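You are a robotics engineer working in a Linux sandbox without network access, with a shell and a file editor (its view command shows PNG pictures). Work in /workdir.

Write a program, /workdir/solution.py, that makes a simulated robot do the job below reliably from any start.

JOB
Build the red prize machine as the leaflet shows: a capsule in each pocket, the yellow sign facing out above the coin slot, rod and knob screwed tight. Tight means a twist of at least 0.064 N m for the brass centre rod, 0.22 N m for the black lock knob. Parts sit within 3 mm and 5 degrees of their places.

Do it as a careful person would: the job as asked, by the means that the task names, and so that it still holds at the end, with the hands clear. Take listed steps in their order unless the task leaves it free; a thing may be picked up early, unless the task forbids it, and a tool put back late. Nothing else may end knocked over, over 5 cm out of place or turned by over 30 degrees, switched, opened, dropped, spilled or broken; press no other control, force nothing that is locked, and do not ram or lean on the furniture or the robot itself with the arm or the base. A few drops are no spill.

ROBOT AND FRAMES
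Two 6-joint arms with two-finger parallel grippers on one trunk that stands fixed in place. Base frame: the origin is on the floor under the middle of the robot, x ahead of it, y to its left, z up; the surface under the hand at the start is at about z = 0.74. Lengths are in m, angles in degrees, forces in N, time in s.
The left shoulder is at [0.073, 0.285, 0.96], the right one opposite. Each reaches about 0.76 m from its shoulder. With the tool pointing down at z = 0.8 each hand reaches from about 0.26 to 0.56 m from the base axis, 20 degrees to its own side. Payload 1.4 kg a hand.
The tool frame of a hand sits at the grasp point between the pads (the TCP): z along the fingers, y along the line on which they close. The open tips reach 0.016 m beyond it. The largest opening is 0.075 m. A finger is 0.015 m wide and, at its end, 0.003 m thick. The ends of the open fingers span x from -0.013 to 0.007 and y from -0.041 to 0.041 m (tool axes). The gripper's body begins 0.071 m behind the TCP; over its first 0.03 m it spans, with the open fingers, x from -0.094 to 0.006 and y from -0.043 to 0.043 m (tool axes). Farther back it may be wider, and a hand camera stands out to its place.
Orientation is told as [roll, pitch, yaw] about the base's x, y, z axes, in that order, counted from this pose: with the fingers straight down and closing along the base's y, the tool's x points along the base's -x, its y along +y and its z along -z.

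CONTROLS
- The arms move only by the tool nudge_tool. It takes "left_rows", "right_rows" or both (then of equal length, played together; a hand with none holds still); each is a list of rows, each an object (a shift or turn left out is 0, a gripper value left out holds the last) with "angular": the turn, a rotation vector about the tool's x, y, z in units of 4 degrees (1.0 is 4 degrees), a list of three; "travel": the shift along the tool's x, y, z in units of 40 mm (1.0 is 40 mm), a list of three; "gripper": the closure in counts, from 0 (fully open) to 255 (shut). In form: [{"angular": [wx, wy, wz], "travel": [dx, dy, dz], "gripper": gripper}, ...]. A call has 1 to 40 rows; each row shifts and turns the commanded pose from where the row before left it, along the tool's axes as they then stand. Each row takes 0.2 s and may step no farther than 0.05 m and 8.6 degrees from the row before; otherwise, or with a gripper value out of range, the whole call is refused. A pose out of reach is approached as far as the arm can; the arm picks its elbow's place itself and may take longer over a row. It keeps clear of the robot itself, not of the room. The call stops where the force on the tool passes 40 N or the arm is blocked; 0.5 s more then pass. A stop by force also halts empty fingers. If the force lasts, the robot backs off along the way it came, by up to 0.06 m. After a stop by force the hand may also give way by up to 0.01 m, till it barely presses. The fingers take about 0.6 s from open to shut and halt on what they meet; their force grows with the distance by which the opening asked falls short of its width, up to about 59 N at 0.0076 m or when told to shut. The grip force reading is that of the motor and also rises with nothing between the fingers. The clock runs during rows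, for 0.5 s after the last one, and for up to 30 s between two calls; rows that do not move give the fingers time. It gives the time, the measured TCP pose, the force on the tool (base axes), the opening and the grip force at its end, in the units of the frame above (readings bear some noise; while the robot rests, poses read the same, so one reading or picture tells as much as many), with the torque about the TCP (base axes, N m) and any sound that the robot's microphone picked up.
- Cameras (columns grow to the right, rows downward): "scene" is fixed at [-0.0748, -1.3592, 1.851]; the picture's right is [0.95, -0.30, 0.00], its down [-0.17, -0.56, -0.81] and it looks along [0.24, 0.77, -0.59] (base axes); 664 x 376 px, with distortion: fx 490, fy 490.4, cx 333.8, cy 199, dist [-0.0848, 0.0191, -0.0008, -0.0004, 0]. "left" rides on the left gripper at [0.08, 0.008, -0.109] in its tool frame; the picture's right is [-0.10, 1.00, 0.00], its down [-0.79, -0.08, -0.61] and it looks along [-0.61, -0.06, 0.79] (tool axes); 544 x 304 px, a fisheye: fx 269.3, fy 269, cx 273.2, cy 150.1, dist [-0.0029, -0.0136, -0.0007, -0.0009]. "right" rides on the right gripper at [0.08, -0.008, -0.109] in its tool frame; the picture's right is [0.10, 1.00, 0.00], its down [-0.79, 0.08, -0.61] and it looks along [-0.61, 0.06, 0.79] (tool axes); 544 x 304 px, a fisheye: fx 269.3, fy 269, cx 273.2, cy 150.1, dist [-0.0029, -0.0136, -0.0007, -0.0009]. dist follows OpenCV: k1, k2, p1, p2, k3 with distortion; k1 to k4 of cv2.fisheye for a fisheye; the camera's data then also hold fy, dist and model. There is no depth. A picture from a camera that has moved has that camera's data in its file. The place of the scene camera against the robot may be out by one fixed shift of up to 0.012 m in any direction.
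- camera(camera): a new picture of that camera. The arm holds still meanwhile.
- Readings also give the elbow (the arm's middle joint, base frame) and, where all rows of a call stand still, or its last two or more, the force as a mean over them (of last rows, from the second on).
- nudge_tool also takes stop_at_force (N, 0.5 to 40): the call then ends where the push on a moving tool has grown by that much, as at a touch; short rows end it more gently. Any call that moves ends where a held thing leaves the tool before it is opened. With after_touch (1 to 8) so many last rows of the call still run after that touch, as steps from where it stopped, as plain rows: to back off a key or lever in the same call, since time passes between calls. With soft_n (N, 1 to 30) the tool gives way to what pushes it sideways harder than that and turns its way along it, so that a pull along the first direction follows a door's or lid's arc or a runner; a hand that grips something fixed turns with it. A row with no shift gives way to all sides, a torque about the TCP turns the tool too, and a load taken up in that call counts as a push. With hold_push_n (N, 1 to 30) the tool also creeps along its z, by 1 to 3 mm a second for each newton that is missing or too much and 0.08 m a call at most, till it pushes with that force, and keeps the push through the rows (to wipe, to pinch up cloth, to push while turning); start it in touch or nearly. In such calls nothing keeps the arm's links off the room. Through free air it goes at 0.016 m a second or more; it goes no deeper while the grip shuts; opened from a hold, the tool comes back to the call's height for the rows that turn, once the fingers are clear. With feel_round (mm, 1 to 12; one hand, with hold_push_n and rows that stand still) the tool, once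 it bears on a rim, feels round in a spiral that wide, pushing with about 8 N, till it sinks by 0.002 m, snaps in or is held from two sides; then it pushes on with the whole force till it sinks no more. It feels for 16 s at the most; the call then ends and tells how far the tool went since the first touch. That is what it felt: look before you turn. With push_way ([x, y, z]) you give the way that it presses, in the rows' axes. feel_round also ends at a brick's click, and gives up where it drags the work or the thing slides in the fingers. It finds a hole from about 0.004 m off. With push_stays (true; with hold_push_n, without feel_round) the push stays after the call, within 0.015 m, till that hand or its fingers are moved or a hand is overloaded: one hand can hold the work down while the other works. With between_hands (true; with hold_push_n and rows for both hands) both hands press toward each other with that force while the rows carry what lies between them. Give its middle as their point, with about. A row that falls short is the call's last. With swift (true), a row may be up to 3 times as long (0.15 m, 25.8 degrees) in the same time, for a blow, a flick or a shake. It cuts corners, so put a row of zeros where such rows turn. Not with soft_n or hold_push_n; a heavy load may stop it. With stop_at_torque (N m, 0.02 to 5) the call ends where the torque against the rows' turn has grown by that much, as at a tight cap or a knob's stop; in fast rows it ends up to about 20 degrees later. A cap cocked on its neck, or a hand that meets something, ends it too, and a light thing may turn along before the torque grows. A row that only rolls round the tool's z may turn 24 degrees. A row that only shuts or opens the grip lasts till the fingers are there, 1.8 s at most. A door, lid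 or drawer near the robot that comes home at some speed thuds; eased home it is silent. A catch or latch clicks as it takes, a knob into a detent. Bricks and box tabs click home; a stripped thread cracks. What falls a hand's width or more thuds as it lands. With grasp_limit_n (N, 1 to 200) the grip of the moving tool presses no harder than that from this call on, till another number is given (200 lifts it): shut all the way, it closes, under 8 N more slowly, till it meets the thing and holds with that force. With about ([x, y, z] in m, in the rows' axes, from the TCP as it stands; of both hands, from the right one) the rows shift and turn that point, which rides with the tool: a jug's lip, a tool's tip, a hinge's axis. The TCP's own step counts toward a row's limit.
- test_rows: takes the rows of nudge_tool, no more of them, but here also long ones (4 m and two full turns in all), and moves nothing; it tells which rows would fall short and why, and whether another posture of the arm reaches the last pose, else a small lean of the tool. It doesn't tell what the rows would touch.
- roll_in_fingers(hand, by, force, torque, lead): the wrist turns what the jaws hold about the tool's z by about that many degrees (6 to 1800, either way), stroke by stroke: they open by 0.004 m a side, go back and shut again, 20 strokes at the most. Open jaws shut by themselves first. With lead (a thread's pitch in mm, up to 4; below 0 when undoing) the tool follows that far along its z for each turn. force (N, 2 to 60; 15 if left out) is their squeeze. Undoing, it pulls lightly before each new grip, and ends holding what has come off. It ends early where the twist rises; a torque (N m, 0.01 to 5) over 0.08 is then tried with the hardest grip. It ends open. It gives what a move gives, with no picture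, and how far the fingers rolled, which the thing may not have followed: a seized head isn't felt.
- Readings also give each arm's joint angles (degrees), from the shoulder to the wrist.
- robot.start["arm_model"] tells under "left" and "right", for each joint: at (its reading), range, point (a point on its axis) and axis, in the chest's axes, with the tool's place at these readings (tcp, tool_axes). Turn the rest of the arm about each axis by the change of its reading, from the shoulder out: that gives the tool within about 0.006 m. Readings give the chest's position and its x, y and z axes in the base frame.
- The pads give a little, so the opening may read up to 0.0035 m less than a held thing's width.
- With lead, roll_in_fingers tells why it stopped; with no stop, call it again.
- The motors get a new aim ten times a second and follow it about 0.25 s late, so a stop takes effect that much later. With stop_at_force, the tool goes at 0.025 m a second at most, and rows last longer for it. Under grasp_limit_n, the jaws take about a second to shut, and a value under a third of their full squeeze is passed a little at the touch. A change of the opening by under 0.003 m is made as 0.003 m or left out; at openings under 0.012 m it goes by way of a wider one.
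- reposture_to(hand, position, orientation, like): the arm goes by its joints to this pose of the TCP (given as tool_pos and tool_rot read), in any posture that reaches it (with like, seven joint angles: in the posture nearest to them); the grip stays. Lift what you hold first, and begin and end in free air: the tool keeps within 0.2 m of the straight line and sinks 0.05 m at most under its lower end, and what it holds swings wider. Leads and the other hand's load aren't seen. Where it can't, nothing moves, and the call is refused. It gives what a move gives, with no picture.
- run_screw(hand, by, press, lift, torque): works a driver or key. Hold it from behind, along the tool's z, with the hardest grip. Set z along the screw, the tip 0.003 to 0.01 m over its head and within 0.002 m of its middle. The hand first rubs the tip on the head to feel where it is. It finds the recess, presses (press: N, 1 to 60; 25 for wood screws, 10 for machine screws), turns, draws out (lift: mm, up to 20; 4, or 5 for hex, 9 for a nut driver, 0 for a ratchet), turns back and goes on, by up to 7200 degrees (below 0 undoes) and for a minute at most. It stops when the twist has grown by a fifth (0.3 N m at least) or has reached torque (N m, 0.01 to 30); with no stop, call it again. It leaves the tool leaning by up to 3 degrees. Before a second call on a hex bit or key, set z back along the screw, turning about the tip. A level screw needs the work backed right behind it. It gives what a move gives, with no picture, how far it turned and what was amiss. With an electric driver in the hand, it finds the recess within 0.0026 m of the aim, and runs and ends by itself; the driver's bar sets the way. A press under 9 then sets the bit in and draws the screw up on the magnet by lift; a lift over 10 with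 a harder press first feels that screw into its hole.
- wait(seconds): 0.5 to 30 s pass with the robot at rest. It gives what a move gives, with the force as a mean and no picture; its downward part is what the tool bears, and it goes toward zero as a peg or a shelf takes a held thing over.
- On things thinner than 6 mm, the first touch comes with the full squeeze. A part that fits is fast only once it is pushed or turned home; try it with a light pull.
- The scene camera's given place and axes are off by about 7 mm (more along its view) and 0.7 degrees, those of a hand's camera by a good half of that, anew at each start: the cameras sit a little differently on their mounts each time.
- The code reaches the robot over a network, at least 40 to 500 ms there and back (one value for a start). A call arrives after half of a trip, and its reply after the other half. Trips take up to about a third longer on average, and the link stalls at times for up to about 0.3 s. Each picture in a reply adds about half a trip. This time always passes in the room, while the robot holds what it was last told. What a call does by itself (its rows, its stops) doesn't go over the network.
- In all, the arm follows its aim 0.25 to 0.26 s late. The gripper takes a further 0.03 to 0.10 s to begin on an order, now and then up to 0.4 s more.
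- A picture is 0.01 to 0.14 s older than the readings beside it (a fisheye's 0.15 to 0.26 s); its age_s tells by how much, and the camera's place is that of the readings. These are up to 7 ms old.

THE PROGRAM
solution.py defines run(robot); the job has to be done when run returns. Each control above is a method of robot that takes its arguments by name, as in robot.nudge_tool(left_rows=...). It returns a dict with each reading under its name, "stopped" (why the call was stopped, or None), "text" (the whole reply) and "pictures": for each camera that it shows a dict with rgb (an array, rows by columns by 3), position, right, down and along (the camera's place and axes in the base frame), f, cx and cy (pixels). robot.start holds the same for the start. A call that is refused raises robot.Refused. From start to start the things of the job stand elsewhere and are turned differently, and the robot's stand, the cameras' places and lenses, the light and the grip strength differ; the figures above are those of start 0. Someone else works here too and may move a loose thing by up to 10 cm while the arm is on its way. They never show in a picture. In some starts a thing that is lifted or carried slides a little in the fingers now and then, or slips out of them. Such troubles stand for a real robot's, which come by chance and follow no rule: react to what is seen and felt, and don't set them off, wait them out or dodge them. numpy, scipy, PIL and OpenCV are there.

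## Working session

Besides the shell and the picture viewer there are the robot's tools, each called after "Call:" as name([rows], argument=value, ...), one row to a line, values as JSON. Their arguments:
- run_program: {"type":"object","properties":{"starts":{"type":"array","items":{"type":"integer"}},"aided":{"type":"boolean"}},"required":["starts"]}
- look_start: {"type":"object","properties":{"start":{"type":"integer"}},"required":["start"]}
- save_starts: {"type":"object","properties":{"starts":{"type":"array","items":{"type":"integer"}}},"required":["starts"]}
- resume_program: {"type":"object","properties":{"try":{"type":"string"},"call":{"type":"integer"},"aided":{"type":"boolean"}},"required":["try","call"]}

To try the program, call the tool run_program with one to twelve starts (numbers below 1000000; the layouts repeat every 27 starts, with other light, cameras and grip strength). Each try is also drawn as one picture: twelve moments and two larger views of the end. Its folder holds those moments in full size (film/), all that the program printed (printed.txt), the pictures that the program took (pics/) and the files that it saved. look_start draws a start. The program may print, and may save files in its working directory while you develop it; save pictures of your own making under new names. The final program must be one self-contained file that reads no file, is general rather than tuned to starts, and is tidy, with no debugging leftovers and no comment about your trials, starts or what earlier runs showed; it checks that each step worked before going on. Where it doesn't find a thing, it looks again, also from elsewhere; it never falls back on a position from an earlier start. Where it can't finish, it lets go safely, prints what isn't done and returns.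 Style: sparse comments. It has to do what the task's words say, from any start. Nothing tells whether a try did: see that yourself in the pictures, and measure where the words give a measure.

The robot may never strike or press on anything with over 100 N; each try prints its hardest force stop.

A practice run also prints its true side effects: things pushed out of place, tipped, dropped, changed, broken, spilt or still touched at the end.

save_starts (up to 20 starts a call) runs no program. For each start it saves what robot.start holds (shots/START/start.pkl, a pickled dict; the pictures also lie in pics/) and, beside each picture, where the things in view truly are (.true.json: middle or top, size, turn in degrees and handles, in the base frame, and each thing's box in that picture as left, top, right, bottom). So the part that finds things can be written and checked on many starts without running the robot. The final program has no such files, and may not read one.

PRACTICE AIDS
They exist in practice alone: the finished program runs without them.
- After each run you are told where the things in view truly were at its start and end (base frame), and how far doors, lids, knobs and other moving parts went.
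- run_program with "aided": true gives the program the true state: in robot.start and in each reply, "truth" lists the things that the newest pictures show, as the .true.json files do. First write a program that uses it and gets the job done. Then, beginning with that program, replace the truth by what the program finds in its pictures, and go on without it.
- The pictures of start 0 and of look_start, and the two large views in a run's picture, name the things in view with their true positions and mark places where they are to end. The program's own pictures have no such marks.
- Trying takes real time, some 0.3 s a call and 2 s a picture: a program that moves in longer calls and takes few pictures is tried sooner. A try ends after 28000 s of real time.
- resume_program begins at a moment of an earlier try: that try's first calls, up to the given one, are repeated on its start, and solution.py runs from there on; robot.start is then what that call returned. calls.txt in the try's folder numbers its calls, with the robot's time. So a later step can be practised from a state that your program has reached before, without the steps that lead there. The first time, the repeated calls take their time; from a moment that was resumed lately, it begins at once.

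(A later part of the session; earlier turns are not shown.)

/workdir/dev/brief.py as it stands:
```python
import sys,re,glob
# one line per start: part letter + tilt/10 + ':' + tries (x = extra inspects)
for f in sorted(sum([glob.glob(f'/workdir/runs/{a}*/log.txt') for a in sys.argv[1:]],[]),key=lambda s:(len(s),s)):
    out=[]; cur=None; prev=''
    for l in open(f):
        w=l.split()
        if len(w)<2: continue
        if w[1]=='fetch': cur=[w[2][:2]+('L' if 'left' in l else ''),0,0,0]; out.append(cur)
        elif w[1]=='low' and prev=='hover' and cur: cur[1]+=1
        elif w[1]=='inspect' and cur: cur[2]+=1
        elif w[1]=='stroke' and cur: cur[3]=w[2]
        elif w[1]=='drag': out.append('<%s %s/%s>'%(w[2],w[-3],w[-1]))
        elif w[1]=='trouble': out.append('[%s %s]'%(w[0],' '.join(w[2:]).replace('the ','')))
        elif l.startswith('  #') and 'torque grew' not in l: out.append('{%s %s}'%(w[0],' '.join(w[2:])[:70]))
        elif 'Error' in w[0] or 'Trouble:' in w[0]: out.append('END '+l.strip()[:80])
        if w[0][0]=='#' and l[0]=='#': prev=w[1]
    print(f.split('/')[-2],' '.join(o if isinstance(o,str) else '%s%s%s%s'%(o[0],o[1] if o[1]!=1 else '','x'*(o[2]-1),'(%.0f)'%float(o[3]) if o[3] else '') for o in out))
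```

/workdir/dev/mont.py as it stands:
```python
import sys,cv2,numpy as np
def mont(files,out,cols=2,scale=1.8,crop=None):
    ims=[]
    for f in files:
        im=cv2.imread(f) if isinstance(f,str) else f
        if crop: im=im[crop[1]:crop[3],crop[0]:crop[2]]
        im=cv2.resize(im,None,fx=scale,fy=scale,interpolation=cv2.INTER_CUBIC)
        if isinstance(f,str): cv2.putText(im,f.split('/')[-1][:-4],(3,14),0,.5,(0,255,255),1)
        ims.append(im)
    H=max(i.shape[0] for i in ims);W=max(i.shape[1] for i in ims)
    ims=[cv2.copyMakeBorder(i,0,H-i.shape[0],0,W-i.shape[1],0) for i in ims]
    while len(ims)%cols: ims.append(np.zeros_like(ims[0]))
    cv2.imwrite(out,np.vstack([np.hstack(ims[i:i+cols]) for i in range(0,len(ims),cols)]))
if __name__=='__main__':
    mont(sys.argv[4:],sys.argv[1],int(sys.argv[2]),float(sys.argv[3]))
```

Call:
run_program(starts=[0,5,7,8,10,11,12,13,15,17,21,26], aided=true)

```text
start 0: the program ran to its end; ended at 2214 s after 913 calls; force stops 0; side effects: none; picture: runs/028_start0/film.png
truly, at the start (base frame, m): prize machine base middle [0.36, -0.057, 0.791], turned -20.0 degrees; pocket wheel middle [0.53, 0.053, 0.758], turned -73.0 degrees; yellow capsule middle [0.265, 0.257, 0.76], turned -61.0 degrees; yellow capsule middle [0.288, 0.216, 0.76], turned -61.0 degrees; yellow capsule middle [0.311, 0.175, 0.76], turned -61.0 degrees; yellow capsule middle [0.334, 0.134, 0.76], turned -61.0 degrees; corner post middle [0.311, -0.196, 0.807], turned -90.0 degrees; corner post middle [0.311, -0.232, 0.807], turned -90.0 degrees; corner post middle [0.311, -0.268, 0.807], turned -90.0 degrees; corner post middle [0.311, -0.304, 0.807], turned -90.0 degrees; sign pane middle [0.523, -0.191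, 0.795], turned -118.0 degrees; plain pane middle [0.554, -0.207, 0.795], turned -118.0 degrees; plain pane middle [0.586, -0.224, 0.795], turned -118.0 degrees; plain pane middle [0.618, -0.241, 0.795], turned -118.0 degrees; prize machine lid middle [0.503, 0.358, 0.754], turned -21.0 degrees; brass centre rod middle [0.311, -0.34, 0.811], turned -90.0 degrees
truly, at the end (base frame, m): prize machine base middle [0.312, -0.034, 0.791], turned -90.0 degrees; pocket wheel middle [0.323, -0.034, 0.85], turned 180.0 degrees; yellow capsule middle [0.324, -0.064, 0.848], turned -61.0 degrees; yellow capsule middle [0.353, -0.033, 0.848], turned -56.0 degrees; yellow capsule middle [0.295, -0.034, 0.848], turned -89.0 degrees; yellow capsule middle [0.324, -0.005, 0.848], turned -61.0 degrees; corner post middle [0.266, -0.091, 0.87], turned -90.0 degrees; corner post middle [0.266, 0.023, 0.87], turned -90.0 degrees; corner post middle [0.38, -0.091, 0.87], turned 0.0 degrees; corner post middle [0.38, 0.023, 0.87], turned 0.0 degrees; sign pane middle [0.266, -0.034, 0.882], turned -90.0 degrees; plain pane middle [0.38, -0.034, 0.882], turned -90.0 degrees; plain pane middle [0.323, 0.023, 0.882], turned -180.0 degrees; plain pane middle [0.323, -0.091, 0.882], turned -180.0 degrees; prize machine lid middle [0.324, -0.034, 0.94], turned -90.0 degrees; brass centre rod middle [0.323, -0.034, 0.901], turned 65.0 degrees
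[ck clear_away call 913 t=2214 cpu=93]

start 5: the program ran to its end; ended at 2401 s after 1027 calls; force stops 0; side effects: none; picture: runs/028_start5/film.png
truly, at the start (base frame, m): prize machine base middle [0.598, -0.115, 0.791], turned 72.0 degrees; pocket wheel middle [0.38, -0.096, 0.758], turned 18.0 degrees; yellow capsule middle [0.471, 0.166, 0.76], turned -77.0 degrees; yellow capsule middle [0.482, 0.12, 0.76], turned -77.0 degrees; yellow capsule middle [0.492, 0.074, 0.76], turned -77.0 degrees; yellow capsule middle [0.503, 0.028, 0.76], turned -77.0 degrees; corner post middle [0.427, -0.203, 0.807], turned -98.0 degrees; corner post middle [0.422, -0.239, 0.807], turned -98.0 degrees; corner post middle [0.418, -0.275, 0.807], turned -98.0 degrees; corner post middle [0.413, -0.31, 0.807], turned -98.0 degrees; sign pane middle [0.626, -0.355, 0.795], turned -82.0 degrees; plain pane middle [0.662, -0.35, 0.795], turned -82.0 degrees; plain pane middle [0.697, -0.345, 0.795], turned -82.0 degrees; plain pane middle [0.733, -0.34, 0.795], turned -82.0 degrees; prize machine lid middle [0.627, 0.099, 0.754], turned 179.0 degrees; brass centre rod middle [0.408, -0.346, 0.811], turned -98.0 degrees
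truly, at the end (base frame, m): prize machine base middle [0.415, -0.094, 0.791], turned 78.0 degrees; pocket wheel middle [0.404, -0.092, 0.85], turned 78.0 degrees; yellow capsule middle [0.399, -0.121, 0.848], turned -71.0 degrees; yellow capsule middle [0.434, -0.099, 0.848], turned -158.0 degrees; yellow capsule middle [0.409, -0.062, 0.848], turned -70.0 degrees; yellow capsule middle [0.374, -0.086, 0.848], turned -108.0 degrees; corner post middle [0.336, -0.135, 0.87], turned -12.0 degrees; corner post middle [0.36, -0.024, 0.87], turned -102.0 degrees; corner post middle [0.447, -0.159, 0.87], turned 168.0 degrees; corner post middle [0.471, -0.048, 0.87], turned -12.0 degrees; sign pane middle [0.459, -0.103, 0.882], turned 78.0 degrees; plain pane middle [0.415, -0.036, 0.882], turned -12.0 degrees; plain pane middle [0.348, -0.079, 0.882], turned 78.0 degrees; plain pane middle [0.391, -0.147, 0.882], turned -12.0 degrees; prize machine lid middle [0.404, -0.091, 0.94], turned 169.0 degrees; brass centre rod middle [0.404, -0.092, 0.901], turned 80.0 degrees
<run_path>.Trouble: no hold on the knob brings it to its place

start 7: the program ran to its end; ended at 2626 s after 962 calls; force stops 0; side effects: none; picture: runs/028_start7/film.png
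truly, at the start (base frame, m): prize machine base middle [0.438, 0.042, 0.791], turned -172.0 degrees; pocket wheel middle [0.661, 0.088, 0.758], turned -82.0 degrees; yellow capsule middle [0.465, 0.349, 0.76], turned -110.0 degrees; yellow capsule middle [0.45, 0.304, 0.76], turned -110.0 degrees; yellow capsule middle [0.434, 0.26, 0.76], turned -110.0 degrees; yellow capsule middle [0.418, 0.216, 0.76], turned -110.0 degrees; corner post middle [0.356, -0.106, 0.807], turned -91.0 degrees; corner post middle [0.355, -0.142, 0.807], turned -91.0 degrees; corner post middle [0.354, -0.178, 0.807], turned -91.0 degrees; corner post middle [0.354, -0.214, 0.807], turned -91.0 degrees; sign pane middle [0.47, -0.144, 0.795], turned -117.0 degrees; plain pane middle [0.502, -0.161, 0.795], turned -117.0 degrees; plain pane middle [0.534, -0.177, 0.795], turned -117.0 degrees; plain pane middle [0.566, -0.194, 0.795], turned -117.0 degrees; prize machine lid middle [0.613, 0.34, 0.754], turned 161.0 degrees; brass centre rod middle [0.353, -0.25, 0.811], turned -91.0 degrees
truly, at the end (base frame, m): prize machine base middle [0.391, 0.019, 0.791], turned 179.0 degrees; pocket wheel middle [0.39, 0.007, 0.85], turned 178.0 degrees; yellow capsule middle [0.39, -0.023, 0.848], turned -123.0 degrees; yellow capsule middle [0.421, 0.006, 0.848], turned -121.0 degrees; yellow capsule middle [0.361, 0.009, 0.848], turned -124.0 degrees; yellow capsule middle [0.391, 0.037, 0.848], turned -124.0 degrees; corner post middle [0.332, -0.048, 0.87], turned -91.0 degrees; corner post middle [0.335, 0.066, 0.87], turned -91.0 degrees; corner post middle [0.446, -0.05, 0.87], turned 179.0 degrees; corner post middle [0.449, 0.064, 0.87], turned -91.0 degrees; sign pane middle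 [0.392, 0.065, 0.882], turned 179.0 degrees; plain pane middle [0.447, 0.007, 0.882], turned -91.0 degrees; plain pane middle [0.334, 0.009, 0.882], turned -91.0 degrees; plain pane middle [0.389, -0.049, 0.882], turned 179.0 degrees; prize machine lid middle [0.39, 0.007, 0.94], turned 89.0 degrees; brass centre rod middle [0.391, 0.008, 0.901], turned 61.0 degrees
[ck clear_away call 962 t=2626 cpu=92]

start 8: the program ran to its end; ended at 2582 s after 1107 calls; force stops 0; side effects: none; picture: runs/028_start8/film.png
truly, at the start (base frame, m): prize machine base middle [0.605, 0.077, 0.791], turned 83.0 degrees; pocket wheel middle [0.436, 0.127, 0.758], turned -81.0 degrees; yellow capsule middle [0.448, 0.38, 0.76], turned -85.0 degrees; yellow capsule middle [0.452, 0.333, 0.76], turned -85.0 degrees; yellow capsule middle [0.456, 0.286, 0.76], turned -85.0 degrees; yellow capsule middle [0.461, 0.239, 0.76], turned -85.0 degrees; corner post middle [0.433, -0.144, 0.807], turned -88.0 degrees; corner post middle [0.434, -0.18, 0.807], turned -88.0 degrees; corner post middle [0.436, -0.216, 0.807], turned -88.0 degrees; corner post middle [0.437, -0.252, 0.807], turned -88.0 degrees; sign pane middle [0.645, -0.154, 0.795], turned -58.0 degrees; plain pane middle [0.675, -0.135, 0.795], turned -58.0 degrees; plain pane middle [0.706, -0.116, 0.795], turned -58.0 degrees; plain pane middle [0.737, -0.098, 0.795], turned -58.0 degrees; prize machine lid middle [0.619, 0.289, 0.754], turned -108.0 degrees; brass centre rod middle [0.438, -0.288, 0.811], turned -88.0 degrees
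truly, at the end (base frame, m): prize machine base middle [0.423, -0.036, 0.791], turned 94.0 degrees; pocket wheel middle [0.412, -0.037, 0.85], turned -176.0 degrees; yellow capsule middle [0.414, -0.071, 0.854], turned -73.0 degrees; yellow capsule middle [0.442, -0.035, 0.848], turned 152.0 degrees; yellow capsule middle [0.41, -0.007, 0.848], turned -85.0 degrees; corner post middle [0.359, -0.097, 0.87], turned -86.0 degrees; corner post middle [0.351, 0.016, 0.87], turned -86.0 degrees; corner post middle [0.472, -0.09, 0.87], turned -177.0 degrees; corner post middle [0.465, 0.024, 0.87], turned -176.0 degrees; sign pane middle [0.639, -0.194, 0.795], turned -37.0 degrees; plain pane middle [0.408, 0.02, 0.882], turned 4.0 degrees; plain pane middle [0.355, -0.041, 0.882], turned 94.0 degrees; plain pane middle [0.415, -0.094, 0.882], turned 4.0 degrees; prize machine lid middle [0.619, 0.289, 0.754], turned -108.0 degrees; brass centre rod middle [0.412, -0.037, 0.901], turned 69.0 degrees; black lock knob middle [0.35, 0.08, 0.749], turned -46.0 degrees
ValueError: cannot convert float NaN to integer

start 10: the program ran to its end; ended at 668 s after 296 calls; force stops 0; side effects: none; picture: runs/028_start10/film.png
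truly, at the start (base frame, m): prize machine base middle [0.607, 0.015, 0.791], turned -171.0 degrees; pocket wheel middle [0.343, 0.174, 0.758], turned -81.0 degrees; yellow capsule middle [0.446, 0.194, 0.76], turned -89.0 degrees; yellow capsule middle [0.447, 0.147, 0.76], turned -89.0 degrees; yellow capsule middle [0.447, 0.1, 0.76], turned -89.0 degrees; yellow capsule middle [0.448, 0.053, 0.76], turned -89.0 degrees; corner post middle [0.396, -0.17, 0.807], turned -100.0 degrees; corner post middle [0.39, -0.205, 0.807], turned -100.0 degrees; corner post middle [0.384, -0.241, 0.807], turned -100.0 degrees; corner post middle [0.378, -0.276, 0.807], turned -100.0 degrees; sign pane middle [0.608, -0.161, 0.795], turned -107.0 degrees; plain pane middle [0.643, -0.172, 0.795], turned -107.0 degrees; plain pane middle [0.677, -0.183, 0.795], turned -107.0 degrees; plain pane middle [0.711, -0.193, 0.795], turned -107.0 degrees; prize machine lid middle [0.6, 0.307, 0.754], turned 176.0 degrees; brass centre rod middle [0.372, -0.312, 0.811], turned -100.0 degrees
truly, at the end (base frame, m): prize machine base middle [0.591, 0.017, 0.791], turned -107.0 degrees; pocket wheel middle [0.343, 0.174, 0.758], turned -81.0 degrees; yellow capsule middle [0.446, 0.194, 0.76], turned -89.0 degrees; yellow capsule middle [0.447, 0.147, 0.76], turned -89.0 degrees; yellow capsule middle [0.447, 0.1, 0.76], turned -89.0 degrees; yellow capsule middle [0.448, 0.053, 0.76], turned -89.0 degrees; corner post middle [0.396, -0.17, 0.807], turned -100.0 degrees; corner post middle [0.39, -0.205, 0.807], turned -100.0 degrees; corner post middle [0.384, -0.241, 0.807], turned -100.0 degrees; corner post middle [0.378, -0.276, 0.807], turned -100.0 degrees; sign pane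 middle [0.611, -0.162, 0.795], turned -109.0 degrees; plain pane middle [0.645, -0.173, 0.795], turned -109.0 degrees; plain pane middle [0.68, -0.185, 0.795], turned -109.0 degrees; plain pane middle [0.714, -0.196, 0.795], turned -109.0 degrees; prize machine lid middle [0.6, 0.307, 0.754], turned 176.0 degrees; brass centre rod middle [0.372, -0.312, 0.811], turned -100.0 degrees
<run_path>.Trouble: the base cannot be brought into reach

start 11: the program ran to its end; ended at 3055 s after 1273 calls; force stops 0; side effects: none; picture: runs/028_start11/film.png
truly, at the start (base frame, m): prize machine base middle [0.633, -0.095, 0.791], turned 179.0 degrees; pocket wheel middle [0.431, -0.067, 0.758], turned -107.0 degrees; yellow capsule middle [0.452, 0.246, 0.76], turned -92.0 degrees; yellow capsule middle [0.45, 0.199, 0.76], turned -92.0 degrees; yellow capsule middle [0.448, 0.152, 0.76], turned -92.0 degrees; yellow capsule middle [0.447, 0.105, 0.76], turned -92.0 degrees; corner post middle [0.344, -0.202, 0.807], turned -64.0 degrees; corner post middle [0.36, -0.234, 0.807], turned -64.0 degrees; corner post middle [0.376, -0.267, 0.807], turned -64.0 degrees; corner post middle [0.392, -0.299, 0.807], turned -64.0 degrees; sign pane middle [0.596, -0.287, 0.795], turned -94.0 degrees; plain pane middle [0.632, -0.289, 0.795], turned -94.0 degrees; plain pane middle [0.667, -0.292, 0.795], turned -94.0 degrees; plain pane middle [0.703, -0.294, 0.795], turned -94.0 degrees; prize machine lid middle [0.602, 0.11, 0.754], turned 151.0 degrees; brass centre rod middle [0.407, -0.331, 0.811], turned -64.0 degrees
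truly, at the end (base frame, m): prize machine base middle [0.418, -0.074, 0.791], turned 78.0 degrees; pocket wheel middle [0.407, -0.072, 0.85], turned -102.0 degrees; yellow capsule middle [0.402, -0.102, 0.848], turned 138.0 degrees; yellow capsule middle [0.439, -0.083, 0.854], turned 163.0 degrees; yellow capsule middle [0.412, -0.044, 0.848], turned -105.0 degrees; yellow capsule middle [0.378, -0.066, 0.848], turned -164.0 degrees; corner post middle [0.34, -0.116, 0.87], turned -12.0 degrees; corner post middle [0.452, -0.139, 0.87], turned -12.0 degrees; corner post middle [0.363, -0.005, 0.87], turned 79.0 degrees; corner post middle [0.475, -0.028, 0.87], turned 78.0 degrees; sign pane middle [0.464, -0.084, 0.882], turned 78.0 degrees; plain pane middle [0.415, -0.022, 0.882], turned 170.0 degrees; plain pane middle [0.396, -0.128, 0.882], turned 168.0 degrees; plain pane middle [0.352, -0.061, 0.882], turned -101.0 degrees; prize machine lid middle [0.407, -0.073, 0.94], turned 78.0 degrees; brass centre rod middle [0.408, -0.072, 0.901], turned 82.0 degrees
[ck clear_away call 1273 t=3055 cpu=119]

start 12: the program ran to its end; ended at 1721 s after 707 calls; force stops 0; side effects: pm post3 on the floor; picture: runs/028_start12/film.png
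truly, at the start (base frame, m): prize machine base middle [0.703, -0.1, 0.791], turned 89.0 degrees; pocket wheel middle [0.49, -0.103, 0.758], turned -31.0 degrees; yellow capsule middle [0.508, 0.185, 0.76], turned -78.0 degrees; yellow capsule middle [0.518, 0.139, 0.76], turned -78.0 degrees; yellow capsule middle [0.528, 0.093, 0.76], turned -78.0 degrees; yellow capsule middle [0.538, 0.047, 0.76], turned -78.0 degrees; corner post middle [0.486, -0.227, 0.807], turned -99.0 degrees; corner post middle [0.481, -0.263, 0.807], turned -99.0 degrees; corner post middle [0.475, -0.298, 0.807], turned -99.0 degrees; corner post middle [0.47, -0.334, 0.807], turned -99.0 degrees; sign pane middle [0.664, -0.292, 0.795], turned -85.0 degrees; plain pane middle [0.7, -0.289, 0.795], turned -85.0 degrees; plain pane middle [0.736, -0.286, 0.795], turned -85.0 degrees; plain pane middle [0.772, -0.284, 0.795], turned -85.0 degrees; prize machine lid middle [0.7, 0.235, 0.754], turned -31.0 degrees; brass centre rod middle [0.464, -0.369, 0.811], turned -99.0 degrees
truly, at the end (base frame, m): prize machine base middle [0.497, -0.105, 0.791], turned 86.0 degrees; pocket wheel middle [0.486, -0.104, 0.85], turned -4.0 degrees; yellow capsule middle [0.484, -0.134, 0.848], turned 146.0 degrees; yellow capsule middle [0.488, -0.074, 0.848], turned -61.0 degrees; yellow capsule middle [0.512, -0.102, 0.854], turned -92.0 degrees; yellow capsule middle [0.456, -0.103, 0.848], turned -70.0 degrees; corner post middle [0.475, -0.247, 0.807], turned -99.0 degrees; corner post middle [0.47, -0.283, 0.807], turned -99.0 degrees; corner post middle [0.464, -0.318, 0.807], turned -99.0 degrees; corner post middle [0.073, -0.457, 0.007], turned -163.0 degrees; sign pane middle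 [0.664, -0.292, 0.795], turned -85.0 degrees; plain pane middle [0.7, -0.289, 0.795], turned -85.0 degrees; plain pane middle [0.736, -0.286, 0.795], turned -85.0 degrees; plain pane middle [0.772, -0.284, 0.795], turned -85.0 degrees; prize machine lid middle [0.7, 0.235, 0.754], turned -31.0 degrees; brass centre rod middle [0.451, -0.393, 0.811], turned -97.0 degrees
<run_path>.Trouble: the rod is not to be seen

start 13: the program ran to its end; ended at 2561 s after 1022 calls; force stops 0; side effects: none; picture: runs/028_start13/film.png
truly, at the start (base frame, m): prize machine base middle [0.564, -0.097, 0.791], turned 86.0 degrees; pocket wheel middle [0.588, 0.111, 0.758], turned 147.0 degrees; yellow capsule middle [0.389, 0.192, 0.76], turned -61.0 degrees; yellow capsule middle [0.412, 0.151, 0.76], turned -61.0 degrees; yellow capsule middle [0.434, 0.11, 0.76], turned -61.0 degrees; yellow capsule middle [0.457, 0.069, 0.76], turned -61.0 degrees; corner post middle [0.46, -0.234, 0.807], turned -90.0 degrees; corner post middle [0.46, -0.27, 0.807], turned -90.0 degrees; corner post middle [0.46, -0.306, 0.807], turned -90.0 degrees; corner post middle [0.46, -0.342, 0.807], turned -90.0 degrees; sign pane middle [0.649, -0.301, 0.795], turned -70.0 degrees; plain pane middle [0.683, -0.289, 0.795], turned -70.0 degrees; plain pane middle [0.717, -0.277, 0.795], turned -70.0 degrees; plain pane middle [0.751, -0.265, 0.795], turned -70.0 degrees; prize machine lid middle [0.494, 0.402, 0.754], turned 87.0 degrees; brass centre rod middle [0.459, -0.378, 0.811], turned -90.0 degrees
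truly, at the end (base frame, m): prize machine base middle [0.42, -0.103, 0.791], turned 83.0 degrees; pocket wheel middle [0.409, -0.102, 0.85], turned 84.0 degrees; yellow capsule middle [0.406, -0.132, 0.848], turned 172.0 degrees; yellow capsule middle [0.412, -0.072, 0.848], turned -36.0 degrees; yellow capsule middle [0.438, -0.105, 0.848], turned -126.0 degrees; yellow capsule middle [0.379, -0.098, 0.848], turned -124.0 degrees; corner post middle [0.346, -0.152, 0.87], turned -96.0 degrees; corner post middle [0.359, -0.039, 0.87], turned -97.0 degrees; corner post middle [0.459, -0.165, 0.87], turned -7.0 degrees; corner post middle [0.472, -0.052, 0.87], turned -7.0 degrees; sign pane middle [0.465, -0.108, 0.882], turned 83.0 degrees; plain pane middle [0.352, -0.095, 0.882], turned 84.0 degrees; plain pane middle [0.402, -0.159, 0.882], turned -7.0 degrees; plain pane middle [0.415, -0.045, 0.882], turned -6.0 degrees; prize machine lid middle [0.409, -0.103, 0.94], turned -7.0 degrees; brass centre rod middle [0.409, -0.102, 0.901], turned 56.0 degrees
[ck clear_away call 1022 t=2560 cpu=97]

start 15: the program ran to its end; ended at 2519 s after 1070 calls; force stops 0; side effects: none; picture: runs/028_start15/film.png
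truly, at the start (base frame, m): prize machine base middle [0.482, 0.081, 0.791], turned 172.0 degrees; pocket wheel middle [0.584, 0.27, 0.758], turned -168.0 degrees; yellow capsule middle [0.435, 0.399, 0.76], turned -95.0 degrees; yellow capsule middle [0.431, 0.352, 0.76], turned -95.0 degrees; yellow capsule middle [0.427, 0.305, 0.76], turned -95.0 degrees; yellow capsule middle [0.423, 0.258, 0.76], turned -95.0 degrees; corner post middle [0.442, -0.082, 0.807], turned -124.0 degrees; corner post middle [0.422, -0.111, 0.807], turned -124.0 degrees; corner post middle [0.401, -0.141, 0.807], turned -124.0 degrees; corner post middle [0.381, -0.171, 0.807], turned -124.0 degrees; sign pane middle [0.574, -0.165, 0.795], turned -78.0 degrees; plain pane middle [0.609, -0.158, 0.795], turned -78.0 degrees; plain pane middle [0.644, -0.15, 0.795], turned -78.0 degrees; plain pane middle [0.68, -0.142, 0.795], turned -78.0 degrees; prize machine lid middle [0.58, 0.445, 0.754], turned 177.0 degrees; brass centre rod middle [0.361, -0.2, 0.811], turned -124.0 degrees
truly, at the end (base frame, m): prize machine base middle [0.385, 0.048, 0.791], turned -177.0 degrees; pocket wheel middle [0.386, 0.036, 0.85], turned 93.0 degrees; yellow capsule middle [0.388, 0.007, 0.848], turned -118.0 degrees; yellow capsule middle [0.416, 0.038, 0.848], turned -116.0 degrees; yellow capsule middle [0.357, 0.035, 0.848], turned -118.0 degrees; yellow capsule middle [0.384, 0.067, 0.848], turned -90.0 degrees; corner post middle [0.443, -0.084, 0.807], turned -126.0 degrees; corner post middle [0.422, -0.113, 0.807], turned -126.0 degrees; corner post middle [0.401, -0.143, 0.807], turned -126.0 degrees; corner post middle [0.421, -0.143, 0.783], turned 8.0 degrees; sign pane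 middle [0.574, -0.165, 0.795], turned -78.0 degrees; plain pane middle [0.609, -0.158, 0.795], turned -78.0 degrees; plain pane middle [0.644, -0.15, 0.795], turned -78.0 degrees; plain pane middle [0.68, -0.142, 0.795], turned -78.0 degrees; prize machine lid middle [0.58, 0.445, 0.754], turned 177.0 degrees; brass centre rod middle [0.386, 0.037, 0.901], turned -105.0 degrees
<run_path>.Trouble: the post is not to be seen

start 17: the program ran to its end; ended at 2948 s after 1243 calls; force stops 0; side effects: none; picture: runs/028_start17/film.png
truly, at the start (base frame, m): prize machine base middle [0.441, -0.103, 0.791], turned 166.0 degrees; pocket wheel middle [0.539, 0.079, 0.758], turned -32.0 degrees; yellow capsule middle [0.397, 0.206, 0.76], turned -81.0 degrees; yellow capsule middle [0.404, 0.16, 0.76], turned -81.0 degrees; yellow capsule middle [0.411, 0.114, 0.76], turned -81.0 degrees; yellow capsule middle [0.418, 0.067, 0.76], turned -81.0 degrees; corner post middle [0.408, -0.304, 0.807], turned -78.0 degrees; corner post middle [0.416, -0.339, 0.807], turned -78.0 degrees; corner post middle [0.423, -0.374, 0.807], turned -78.0 degrees; corner post middle [0.431, -0.41, 0.807], turned -78.0 degrees; sign pane middle [0.602, -0.276, 0.795], turned -93.0 degrees; plain pane middle [0.638, -0.278, 0.795], turned -93.0 degrees; plain pane middle [0.674, -0.28, 0.795], turned -93.0 degrees; plain pane middle [0.71, -0.282, 0.795], turned -93.0 degrees; prize machine lid middle [0.597, 0.285, 0.754], turned -107.0 degrees; brass centre rod middle [0.438, -0.445, 0.811], turned -78.0 degrees
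truly, at the end (base frame, m): prize machine base middle [0.437, -0.086, 0.791], turned 84.0 degrees; pocket wheel middle [0.426, -0.085, 0.85], turned -95.0 degrees; yellow capsule middle [0.422, -0.113, 0.848], turned 145.0 degrees; yellow capsule middle [0.397, -0.082, 0.848], turned -126.0 degrees; yellow capsule middle [0.459, -0.084, 0.854], turned -102.0 degrees; yellow capsule middle [0.429, -0.054, 0.848], turned -64.0 degrees; corner post middle [0.364, -0.135, 0.87], turned -96.0 degrees; corner post middle [0.375, -0.022, 0.87], turned 84.0 degrees; corner post middle [0.477, -0.147, 0.87], turned -6.0 degrees; corner post middle [0.489, -0.033, 0.87], turned -6.0 degrees; sign pane middle [0.483, -0.09, 0.882], turned 84.0 degrees; plain pane middle [0.432, -0.028, 0.882], turned 174.0 degrees; plain pane middle [0.37, -0.079, 0.882], turned -95.0 degrees; plain pane middle [0.421, -0.141, 0.882], turned 174.0 degrees; prize machine lid middle [0.426, -0.085, 0.94], turned 174.0 degrees; brass centre rod middle [0.426, -0.084, 0.901], turned 86.0 degrees
[ck clear_away call 1243 t=2948 cpu=117]

start 21: the program ran to its end; ended at 2896 s after 1134 calls; force stops 0; side effects: none; picture: runs/028_start21/film.png
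truly, at the start (base frame, m): prize machine base middle [0.53, 0.026, 0.791], turned -172.0 degrees; pocket wheel middle [0.529, 0.202, 0.758], turned 44.0 degrees; yellow capsule middle [0.305, 0.232, 0.76], turned -70.0 degrees; yellow capsule middle [0.322, 0.188, 0.76], turned -70.0 degrees; yellow capsule middle [0.338, 0.144, 0.76], turned -70.0 degrees; yellow capsule middle [0.354, 0.1, 0.76], turned -70.0 degrees; corner post middle [0.294, -0.014, 0.807], turned -55.0 degrees; corner post middle [0.314, -0.044, 0.807], turned -55.0 degrees; corner post middle [0.335, -0.073, 0.807], turned -55.0 degrees; corner post middle [0.355, -0.103, 0.807], turned -55.0 degrees; sign pane middle [0.475, -0.225, 0.795], turned -76.0 degrees; plain pane middle [0.51, -0.217, 0.795], turned -76.0 degrees; plain pane middle [0.545, -0.208, 0.795], turned -76.0 degrees; plain pane middle [0.58, -0.2, 0.795], turned -76.0 degrees; prize machine lid middle [0.501, 0.482, 0.754], turned -148.0 degrees; brass centre rod middle [0.376, -0.132, 0.811], turned -55.0 degrees
truly, at the end (base frame, m): prize machine base middle [0.494, -0.025, 0.791], turned 168.0 degrees; pocket wheel middle [0.491, -0.036, 0.85], turned -13.0 degrees; yellow capsule middle [0.52, -0.041, 0.848], turned -134.0 degrees; yellow capsule middle [0.497, -0.006, 0.848], turned -103.0 degrees; yellow capsule middle [0.484, -0.065, 0.848], turned -71.0 degrees; yellow capsule middle [0.458, -0.033, 0.854], turned -72.0 degrees; corner post middle [0.424, -0.079, 0.87], turned -102.0 degrees; corner post middle [0.449, 0.032, 0.87], turned -12.0 degrees; corner post middle [0.535, -0.104, 0.87], turned 168.0 degrees; corner post middle [0.56, 0.008, 0.87], turned -13.0 degrees; sign pane middle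 [0.504, 0.02, 0.882], turned 168.0 degrees; plain pane middle [0.547, -0.048, 0.882], turned -103.0 degrees; plain pane middle [0.479, -0.091, 0.882], turned 167.0 degrees; plain pane middle [0.436, -0.023, 0.882], turned -103.0 degrees; prize machine lid middle [0.492, -0.036, 0.94], turned 77.0 degrees; brass centre rod middle [0.492, -0.036, 0.901], turned -96.0 degrees
[ck clear_away call 1134 t=2896 cpu=89]

start 26: the program ran to its end; ended at 3764 s after 1451 calls; force stops 0; side effects: none; picture: runs/028_start26/film.png
truly, at the start (base frame, m): prize machine base middle [0.591, 0.08, 0.791], turned 173.0 degrees; pocket wheel middle [0.419, -0.113, 0.758], turned 154.0 degrees; yellow capsule middle [0.334, 0.197, 0.76], turned -81.0 degrees; yellow capsule middle [0.342, 0.15, 0.76], turned -81.0 degrees; yellow capsule middle [0.349, 0.104, 0.76], turned -81.0 degrees; yellow capsule middle [0.356, 0.057, 0.76], turned -81.0 degrees; corner post middle [0.455, -0.252, 0.807], turned -106.0 degrees; corner post middle [0.445, -0.286, 0.807], turned -106.0 degrees; corner post middle [0.436, -0.321, 0.807], turned -106.0 degrees; corner post middle [0.426, -0.356, 0.807], turned -106.0 degrees; sign pane middle [0.544, -0.317, 0.795], turned -78.0 degrees; plain pane middle [0.579, -0.309, 0.795], turned -78.0 degrees; plain pane middle [0.614, -0.302, 0.795], turned -78.0 degrees; plain pane middle [0.649, -0.295, 0.795], turned -78.0 degrees; prize machine lid middle [0.588, 0.278, 0.754], turned -105.0 degrees; brass centre rod middle [0.416, -0.39, 0.811], turned -106.0 degrees
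truly, at the end (base frame, m): prize machine base middle [0.409, -0.104, 0.791], turned 74.0 degrees; pocket wheel middle [0.398, -0.101, 0.85], turned -106.0 degrees; yellow capsule middle [0.389, -0.128, 0.848], turned 164.0 degrees; yellow capsule middle [0.37, -0.093, 0.848], turned -136.0 degrees; yellow capsule middle [0.427, -0.109, 0.848], turned -137.0 degrees; yellow capsule middle [0.406, -0.073, 0.848], turned -75.0 degrees; corner post middle [0.327, -0.14, 0.87], turned -16.0 degrees; corner post middle [0.438, -0.172, 0.87], turned 164.0 degrees; corner post middle [0.36, -0.03, 0.87], turned -106.0 degrees; corner post middle [0.469, -0.062, 0.87], turned -106.0 degrees; sign pane middle [0.454, -0.117, 0.882], turned 74.0 degrees; plain pane middle [0.344, -0.085, 0.882], turned 73.0 degrees; plain pane middle [0.39, -0.133, 0.876], turned -5.0 degrees; plain pane middle [0.414, -0.046, 0.882], turned -16.0 degrees; prize machine lid middle [0.398, -0.101, 0.94], turned 164.0 degrees; brass centre rod middle [0.398, -0.101, 0.901], turned 76.0 degrees
[ck clear_away call 1451 t=3764 cpu=133]
```

```bash
cd /workdir; python3 dev/brief.py 028 | cut -c1-700; ls runs/028_start12/pics | head -5; ls runs/028_start12/pics | tail -3
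```

```text
028_start0 <base 8/8> whL caL caL caL caL ro(2160) po po po0 [#462 no way for right arm] po2 po <pane 6/6> pa pa pa si liL kn(2207)
028_start5 wh0 <base 14/14> <base 4/4> wh caL caL caL caL ro(2161) po po3 po po <pane 1/12> <pane 13/13> pa pa pa <pane 10/10> si liL kn0 {#953 the right forearm leant on something, up to 9 N} {#954 the right forearm leant on something, up to 14 N} {#955 the right forearm leant on something, up to 20 N} {#956 the right forearm leant on something, up to 21 N} {#957 the right forearm leant on something, up to 21 N} {#958 the right forearm leant on something, up to 19 N} {#959 the right forearm leant on something, up to 18 N} {#960 the right forearm leant on something, up to 15 N} {#961 the right forearm leant on something, up to 15 N} [#961 fingers missed knob] kn0 [#975 knob is not under hand
028_start7 <base 5/5> whL caL caL caL caL ro(2181) po po po po pa4 pa6 pa si {#784 right hand out of reach, approached as far as the arm can: row 5 (row } {#785 right hand out of reach, approached as far as the arm can: row 1 (row } liL kn(2215)
028_start8 knL0 <base 15/15> whL caLx caL caL2 caLx ro(2162) po2 po3 po3 po9 <pane 1/12> <pane 11/11> pa pa pa <pane 9/9> si0 [#1059 fingers missed sign pane] si0 [#1079 fingers missed sign pane] <pane 3/3> END ValueError: cannot convert float NaN to integer
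028_start10 kn0 <base 7/26> {#92 stopped in row 4 (right hand): the held thing left the tool} <base 9/24> {#115 stopped in row 4 (left hand): the held thing left the tool} <base 21/21> [#125 base is not under hand] <base 17/17> {#159 stopped in row 1 (left hand): the held thing left the tool} <base 8/24> <base 19/19> {#223 stopped in row 5 (right hand): the held thing left the tool} <base 19/19> {#247 stopped in row 4 (right hand): the held thing left the tool} <base 18/18> {#268 stopped in row 3 (right hand): the held thing left the tool} <base 18/18> {#290 stopped in row 3 (right hand): the held thing left the tool} END <run_path>.Trouble: the base cannot be brought into reach
028_start11 wh0 <base 8/17> <base 10/10> wh caL caL caL2 caL ro(2163) po po po po <pane 7/13> <pane 11/11> pa pa pa12x <pane 16/16> si liL kn(2204)
028_start12 wh0 <base 14/14> <base 10/10> <base 9/9> <base 10/10> <base 9/9> <base 3/3> wh caL ca caL caL ro0 [#592 rod is not under hand] ro2(170) {#659 heard: thud, thud} [#659 rod does not come tight] [#675 rod is not to be seen] [#691 rod is not to be seen] [#707 rod is not to be seen] END <run_path>.Trouble: the rod is not to be seen
028_start13 <base 11/11> <base 4/4> whL caL ca ca caL ro(2168) po po2 po po4 <pane 11/11> pa3 pa pa <pane 7/7> si liL kn(2208) {#919 left hand out of reach, approached as far as the arm can: row 10 (row }
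028_start15 <base 7/7> <base 3/3> whL caL caL caL caL ro12 [#528 rod does not go in] ro3(2180) [#934 post is not to be seen] [#960 post rack is not to be seen] [#996 post rack is not to be seen] [#1038 post rack is not to be seen] [#1070 post is not to be seen] END <run_path>.Trouble: the post is not to be seen
028_start17 <base 11/11> <base 4/4> whL3 ca cax caL caL ro(2164) po3 po po po3 kn0 <pane 1/13> <pane 13/13> pa pa2 pa2 <pane 15/16> <pane 4/4> si liL3 kn3(2208)
028_start21 <base 5/5> whL ca ca ca ca2 ro(2161) poL4 po poL po <pane 6/6> pa8 pa pa si liL3 kn(2209)
028_start26 wh0 <base 14/14> [#76 base is not under hand] <base 16/16> wh ca ca ca caL ro(2163) po po0 [#588 no way for right arm] po po po <pane 6/6> pa5 pa4xx [#984 pane is not in its place] pa2 paxx [#1122 pane is not in its place] pa3 si liL kn(2217)
000_left.json
000_left.png
000_right.json
000_right.png
000_scene.json
767_right.png
769_right.json
769_right.png
```

```bash
cd /workdir && for s in 21 17; do echo == $s; awk '/ck wheel/{f=1} /ck capsules/{f=0} f' runs/028_start$s/log.txt | grep -v confirm | cut -c1-120 | tail -32; done
```

```text
== 21
#196 low 9.5 -0.7 -0.1 11.0 -0.0 0.2 -0.0
#197 low 2.0 0.0 1.0 3.7 0.1 0.0 0.0
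#202 inspect capsule 0.69/5 0.50/3 1.2 0.6 -0.0 -0.1 0.1 0.0 err 0.1 0.8 -0.5 tilt 0
#205 fetch capsule right tilt 30
#218 slip 13(-2) -11(4) -11(4) -52(13)
#218 hover capsule 0.57/41 0.67/40 0.5 2.4 40.6 1.4 1.0 0.1 err 0.2 -0.6 -1.1 tilt 0
#225 hover capsule 0.53/24 0.83/43 -1.1 -1.2 18.0 -0.0 0.1 -0.3 err -0.4 -0.4 -0.5 tilt 1
#228 hover capsule 0.53/26 0.75/45 0.5 0.4 18.0 0.1 -0.2 -0.3 err 0.1 -0.6 -0.5 tilt 1
#229 low 9.0 0.3 -0.1 13.5 -0.4 -0.1 -0.1
#230 low 2.0 0.2 -1.1 5.8 -0.2 -0.2 0.0
#235 inspect capsule 0.53/2 0.74/5 0.4 0.5 -0.0 -0.0 0.0 -0.0 err -1.9 -1.1 -0.5 tilt 0
#238 fetch capsule right tilt 30
#250 slip 26(-3) -14(3) -38(9) -45(15)
#250 hover capsule 0.63/46 0.73/46 -2.1 5.5 48.1 2.3 0.1 -0.5 err 0.2 -0.1 -0.6 tilt 1
#254 slip 4(0) -5(7) -2(10) -2(15)
#254 hover capsule 0.51/24 0.55/26 -1.8 1.1 18.4 6.1 5.4 0.3 err 0.3 -0.5 -0.7 tilt 2
#258 slip 2(0) -2(7) -5(11) -1(15)
#258 hover capsule 0.57/23 0.72/37 2.0 -1.6 18.5 -6.1 -5.3 0.7 err 0.2 0.3 -0.8 tilt 10
#261 slip 2(-0) -4(7) -3(10) -2(15)
#261 hover capsule 0.53/24 0.53/26 -1.2 0.5 18.2 4.2 4.6 -0.3 err 0.5 -0.3 -0.6 tilt 3
#262 low 9.2 0.8 -0.8 12.1 -0.4 -0.3 -0.0
#263 low 2.0 1.4 -1.3 12.1 -0.6 -0.5 -0.1
#267 slip 9(1) 4(1) -5(8) -2(15)
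#267 hover capsule 0.57/22 0.69/30 0.6 -1.0 17.9 -3.9 -4.1 -0.1 err -0.1 -0.5 -1.3 tilt 9
#271 slip 6(-1) -0(7) -1(10) -2(15)
#271 hover capsule 0.50/24 0.68/31 -0.2 -1.8 19.3 -3.3 -1.0 0.2 err -0.6 -0.0 -0.8 tilt 4
#274 slip 3(-0) -8(7) -4(10) -3(15)
#274 hover capsule 0.44/20 0.63/28 -0.6 0.4 19.1 1.6 1.7 -0.1 err -1.1 0.7 -1.6 tilt 1
#279 hover capsule 0.46/20 0.72/30 0.2 -0.1 17.8 0.1 -0.1 -0.1 err -0.7 -0.0 -1.3 tilt 3
#280 low 8.8 0.4 0.5 11.9 0.2 -0.4 -0.0
#281 low 2.0 0.2 0.2 4.9 0.2 -0.5 0.1
#286 inspect capsule 0.58/2 0.65/2 1.0 0.5 -0.0 -0.1 0.1 0.0 err -0.6 0.0 -0.5 tilt 0
== 17
#206 hover capsule 0.72/47 0.54/34 1.7 -0.7 39.1 1.7 0.8 -1.0 err 0.9 0.1 -0.6 tilt 0
#212 hover capsule 0.59/23 0.60/38 -0.2 0.4 17.3 0.2 0.3 0.0 err 0.2 0.5 -0.8 tilt 2
#213 low 8.3 0.6 0.5 11.2 -0.0 0.0 0.1
#214 low 2.0 0.5 -0.6 4.9 -0.2 0.0 0.1
#219 inspect capsule 0.75/4 0.64/5 -0.6 -0.3 -0.0 0.0 -0.0 -0.0 err 1.5 0.4 -0.5 tilt 0
#222 fetch capsule right tilt 30
#234 slip 18(-1) -10(6) -11(6) -28(16)
#234 hover capsule 0.60/45 0.65/51 -0.5 4.8 38.8 1.4 2.9 0.4 err 0.5 0.0 -1.3 tilt 1
#239 slip 6(0) -4(7) 12(11) 1(15)
#239 hover capsule 0.53/13 0.69/37 1.4 1.0 6.9 -1.2 -3.2 -0.6 err -1.7 -0.6 10.6 tilt 3
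#244 slip -29(-2) 3(10) 2(10) -5(15)
#244 hover capsule 0.51/16 0.64/35 -1.6 1.7 7.9 -2.2 -1.0 0.1 err -2.5 -3.4 18.6 tilt 1
#247 slip -6(5) -10(5) 3(11) -5(15)
#247 hover capsule 0.55/18 0.59/24 0.8 -1.3 7.0 0.4 2.7 0.2
#248 low 2.0 -1.1 -1.4 0.3 -0.0 0.3 0.1
#253 inspect capsule 0.41/3 0.44/3 -0.7 -0.6 -0.0 0.1 -0.0 0.0 err 6.0 -3.2 5.5 tilt 39
#257 inspect capsule 0.78/6 0.23/1 1.2 -0.1 -0.1 0.0 0.1 0.0 err 4.6 -1.7 5.6 tilt 39
#260 fetch capsule left tilt 30
#276 slip 23(-3) -1(4) -31(13) -30(15)
#276 hover capsule 0.65/48 0.68/43 2.0 0.0 47.3 0.8 -0.3 -0.1 err -0.0 -0.5 -0.7 tilt 1
#283 hover capsule 0.64/47 0.69/42 -0.1 -0.0 16.6 0.0 0.4 0.0 err 0.3 -0.0 -0.1 tilt 1
#284 low 7.6 -0.5 0.0 9.2 -0.3 0.2 0.2
#285 low 2.0 -0.2 -0.2 5.6 -0.3 0.2 0.3
#290 inspect capsule 0.71/5 0.75/5 0.3 -0.5 -0.0 0.1 0.0 -0.0 err -0.5 -0.6 -0.5 tilt 0
#293 fetch capsule left tilt 30
#306 slip 10(-3) -6(4) -25(10) -34(14)
#306 hover capsule 0.57/43 0.54/37 0.9 4.5 49.0 1.2 -0.3 -0.1 err 1.1 0.0 -0.5 tilt 1
#313 hover capsule 0.49/23 0.66/44 -2.0 -1.3 15.0 -0.4 0.7 -0.2 err -0.3 1.0 -0.5 tilt 2
#317 hover capsule 0.59/30 0.66/44 0.2 -0.3 17.9 -0.4 -0.5 -0.0 err 1.0 0.3 -0.4 tilt 2
#318 low 8.9 0.5 -0.0 11.1 -0.2 -0.1 0.0
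#319 low 2.0 -0.1 -0.0 3.5 -0.2 -0.1 0.0
#324 inspect capsule 0.83/3 0.82/6 -1.1 0.6 -0.0 -0.0 -0.1 0.0 err -0.4 -0.4 -0.5 tilt 0
```

```bash
cd /workdir && R=runs/028_start17; python3 dev/mont.py /tmp/m.png 1 0.8 $R/f0234_hover.jpg $R/f0239_hover.jpg $R/f0257_inspect.jpg $R/f0324_inspect.jpg
```

```text
(no output)
```

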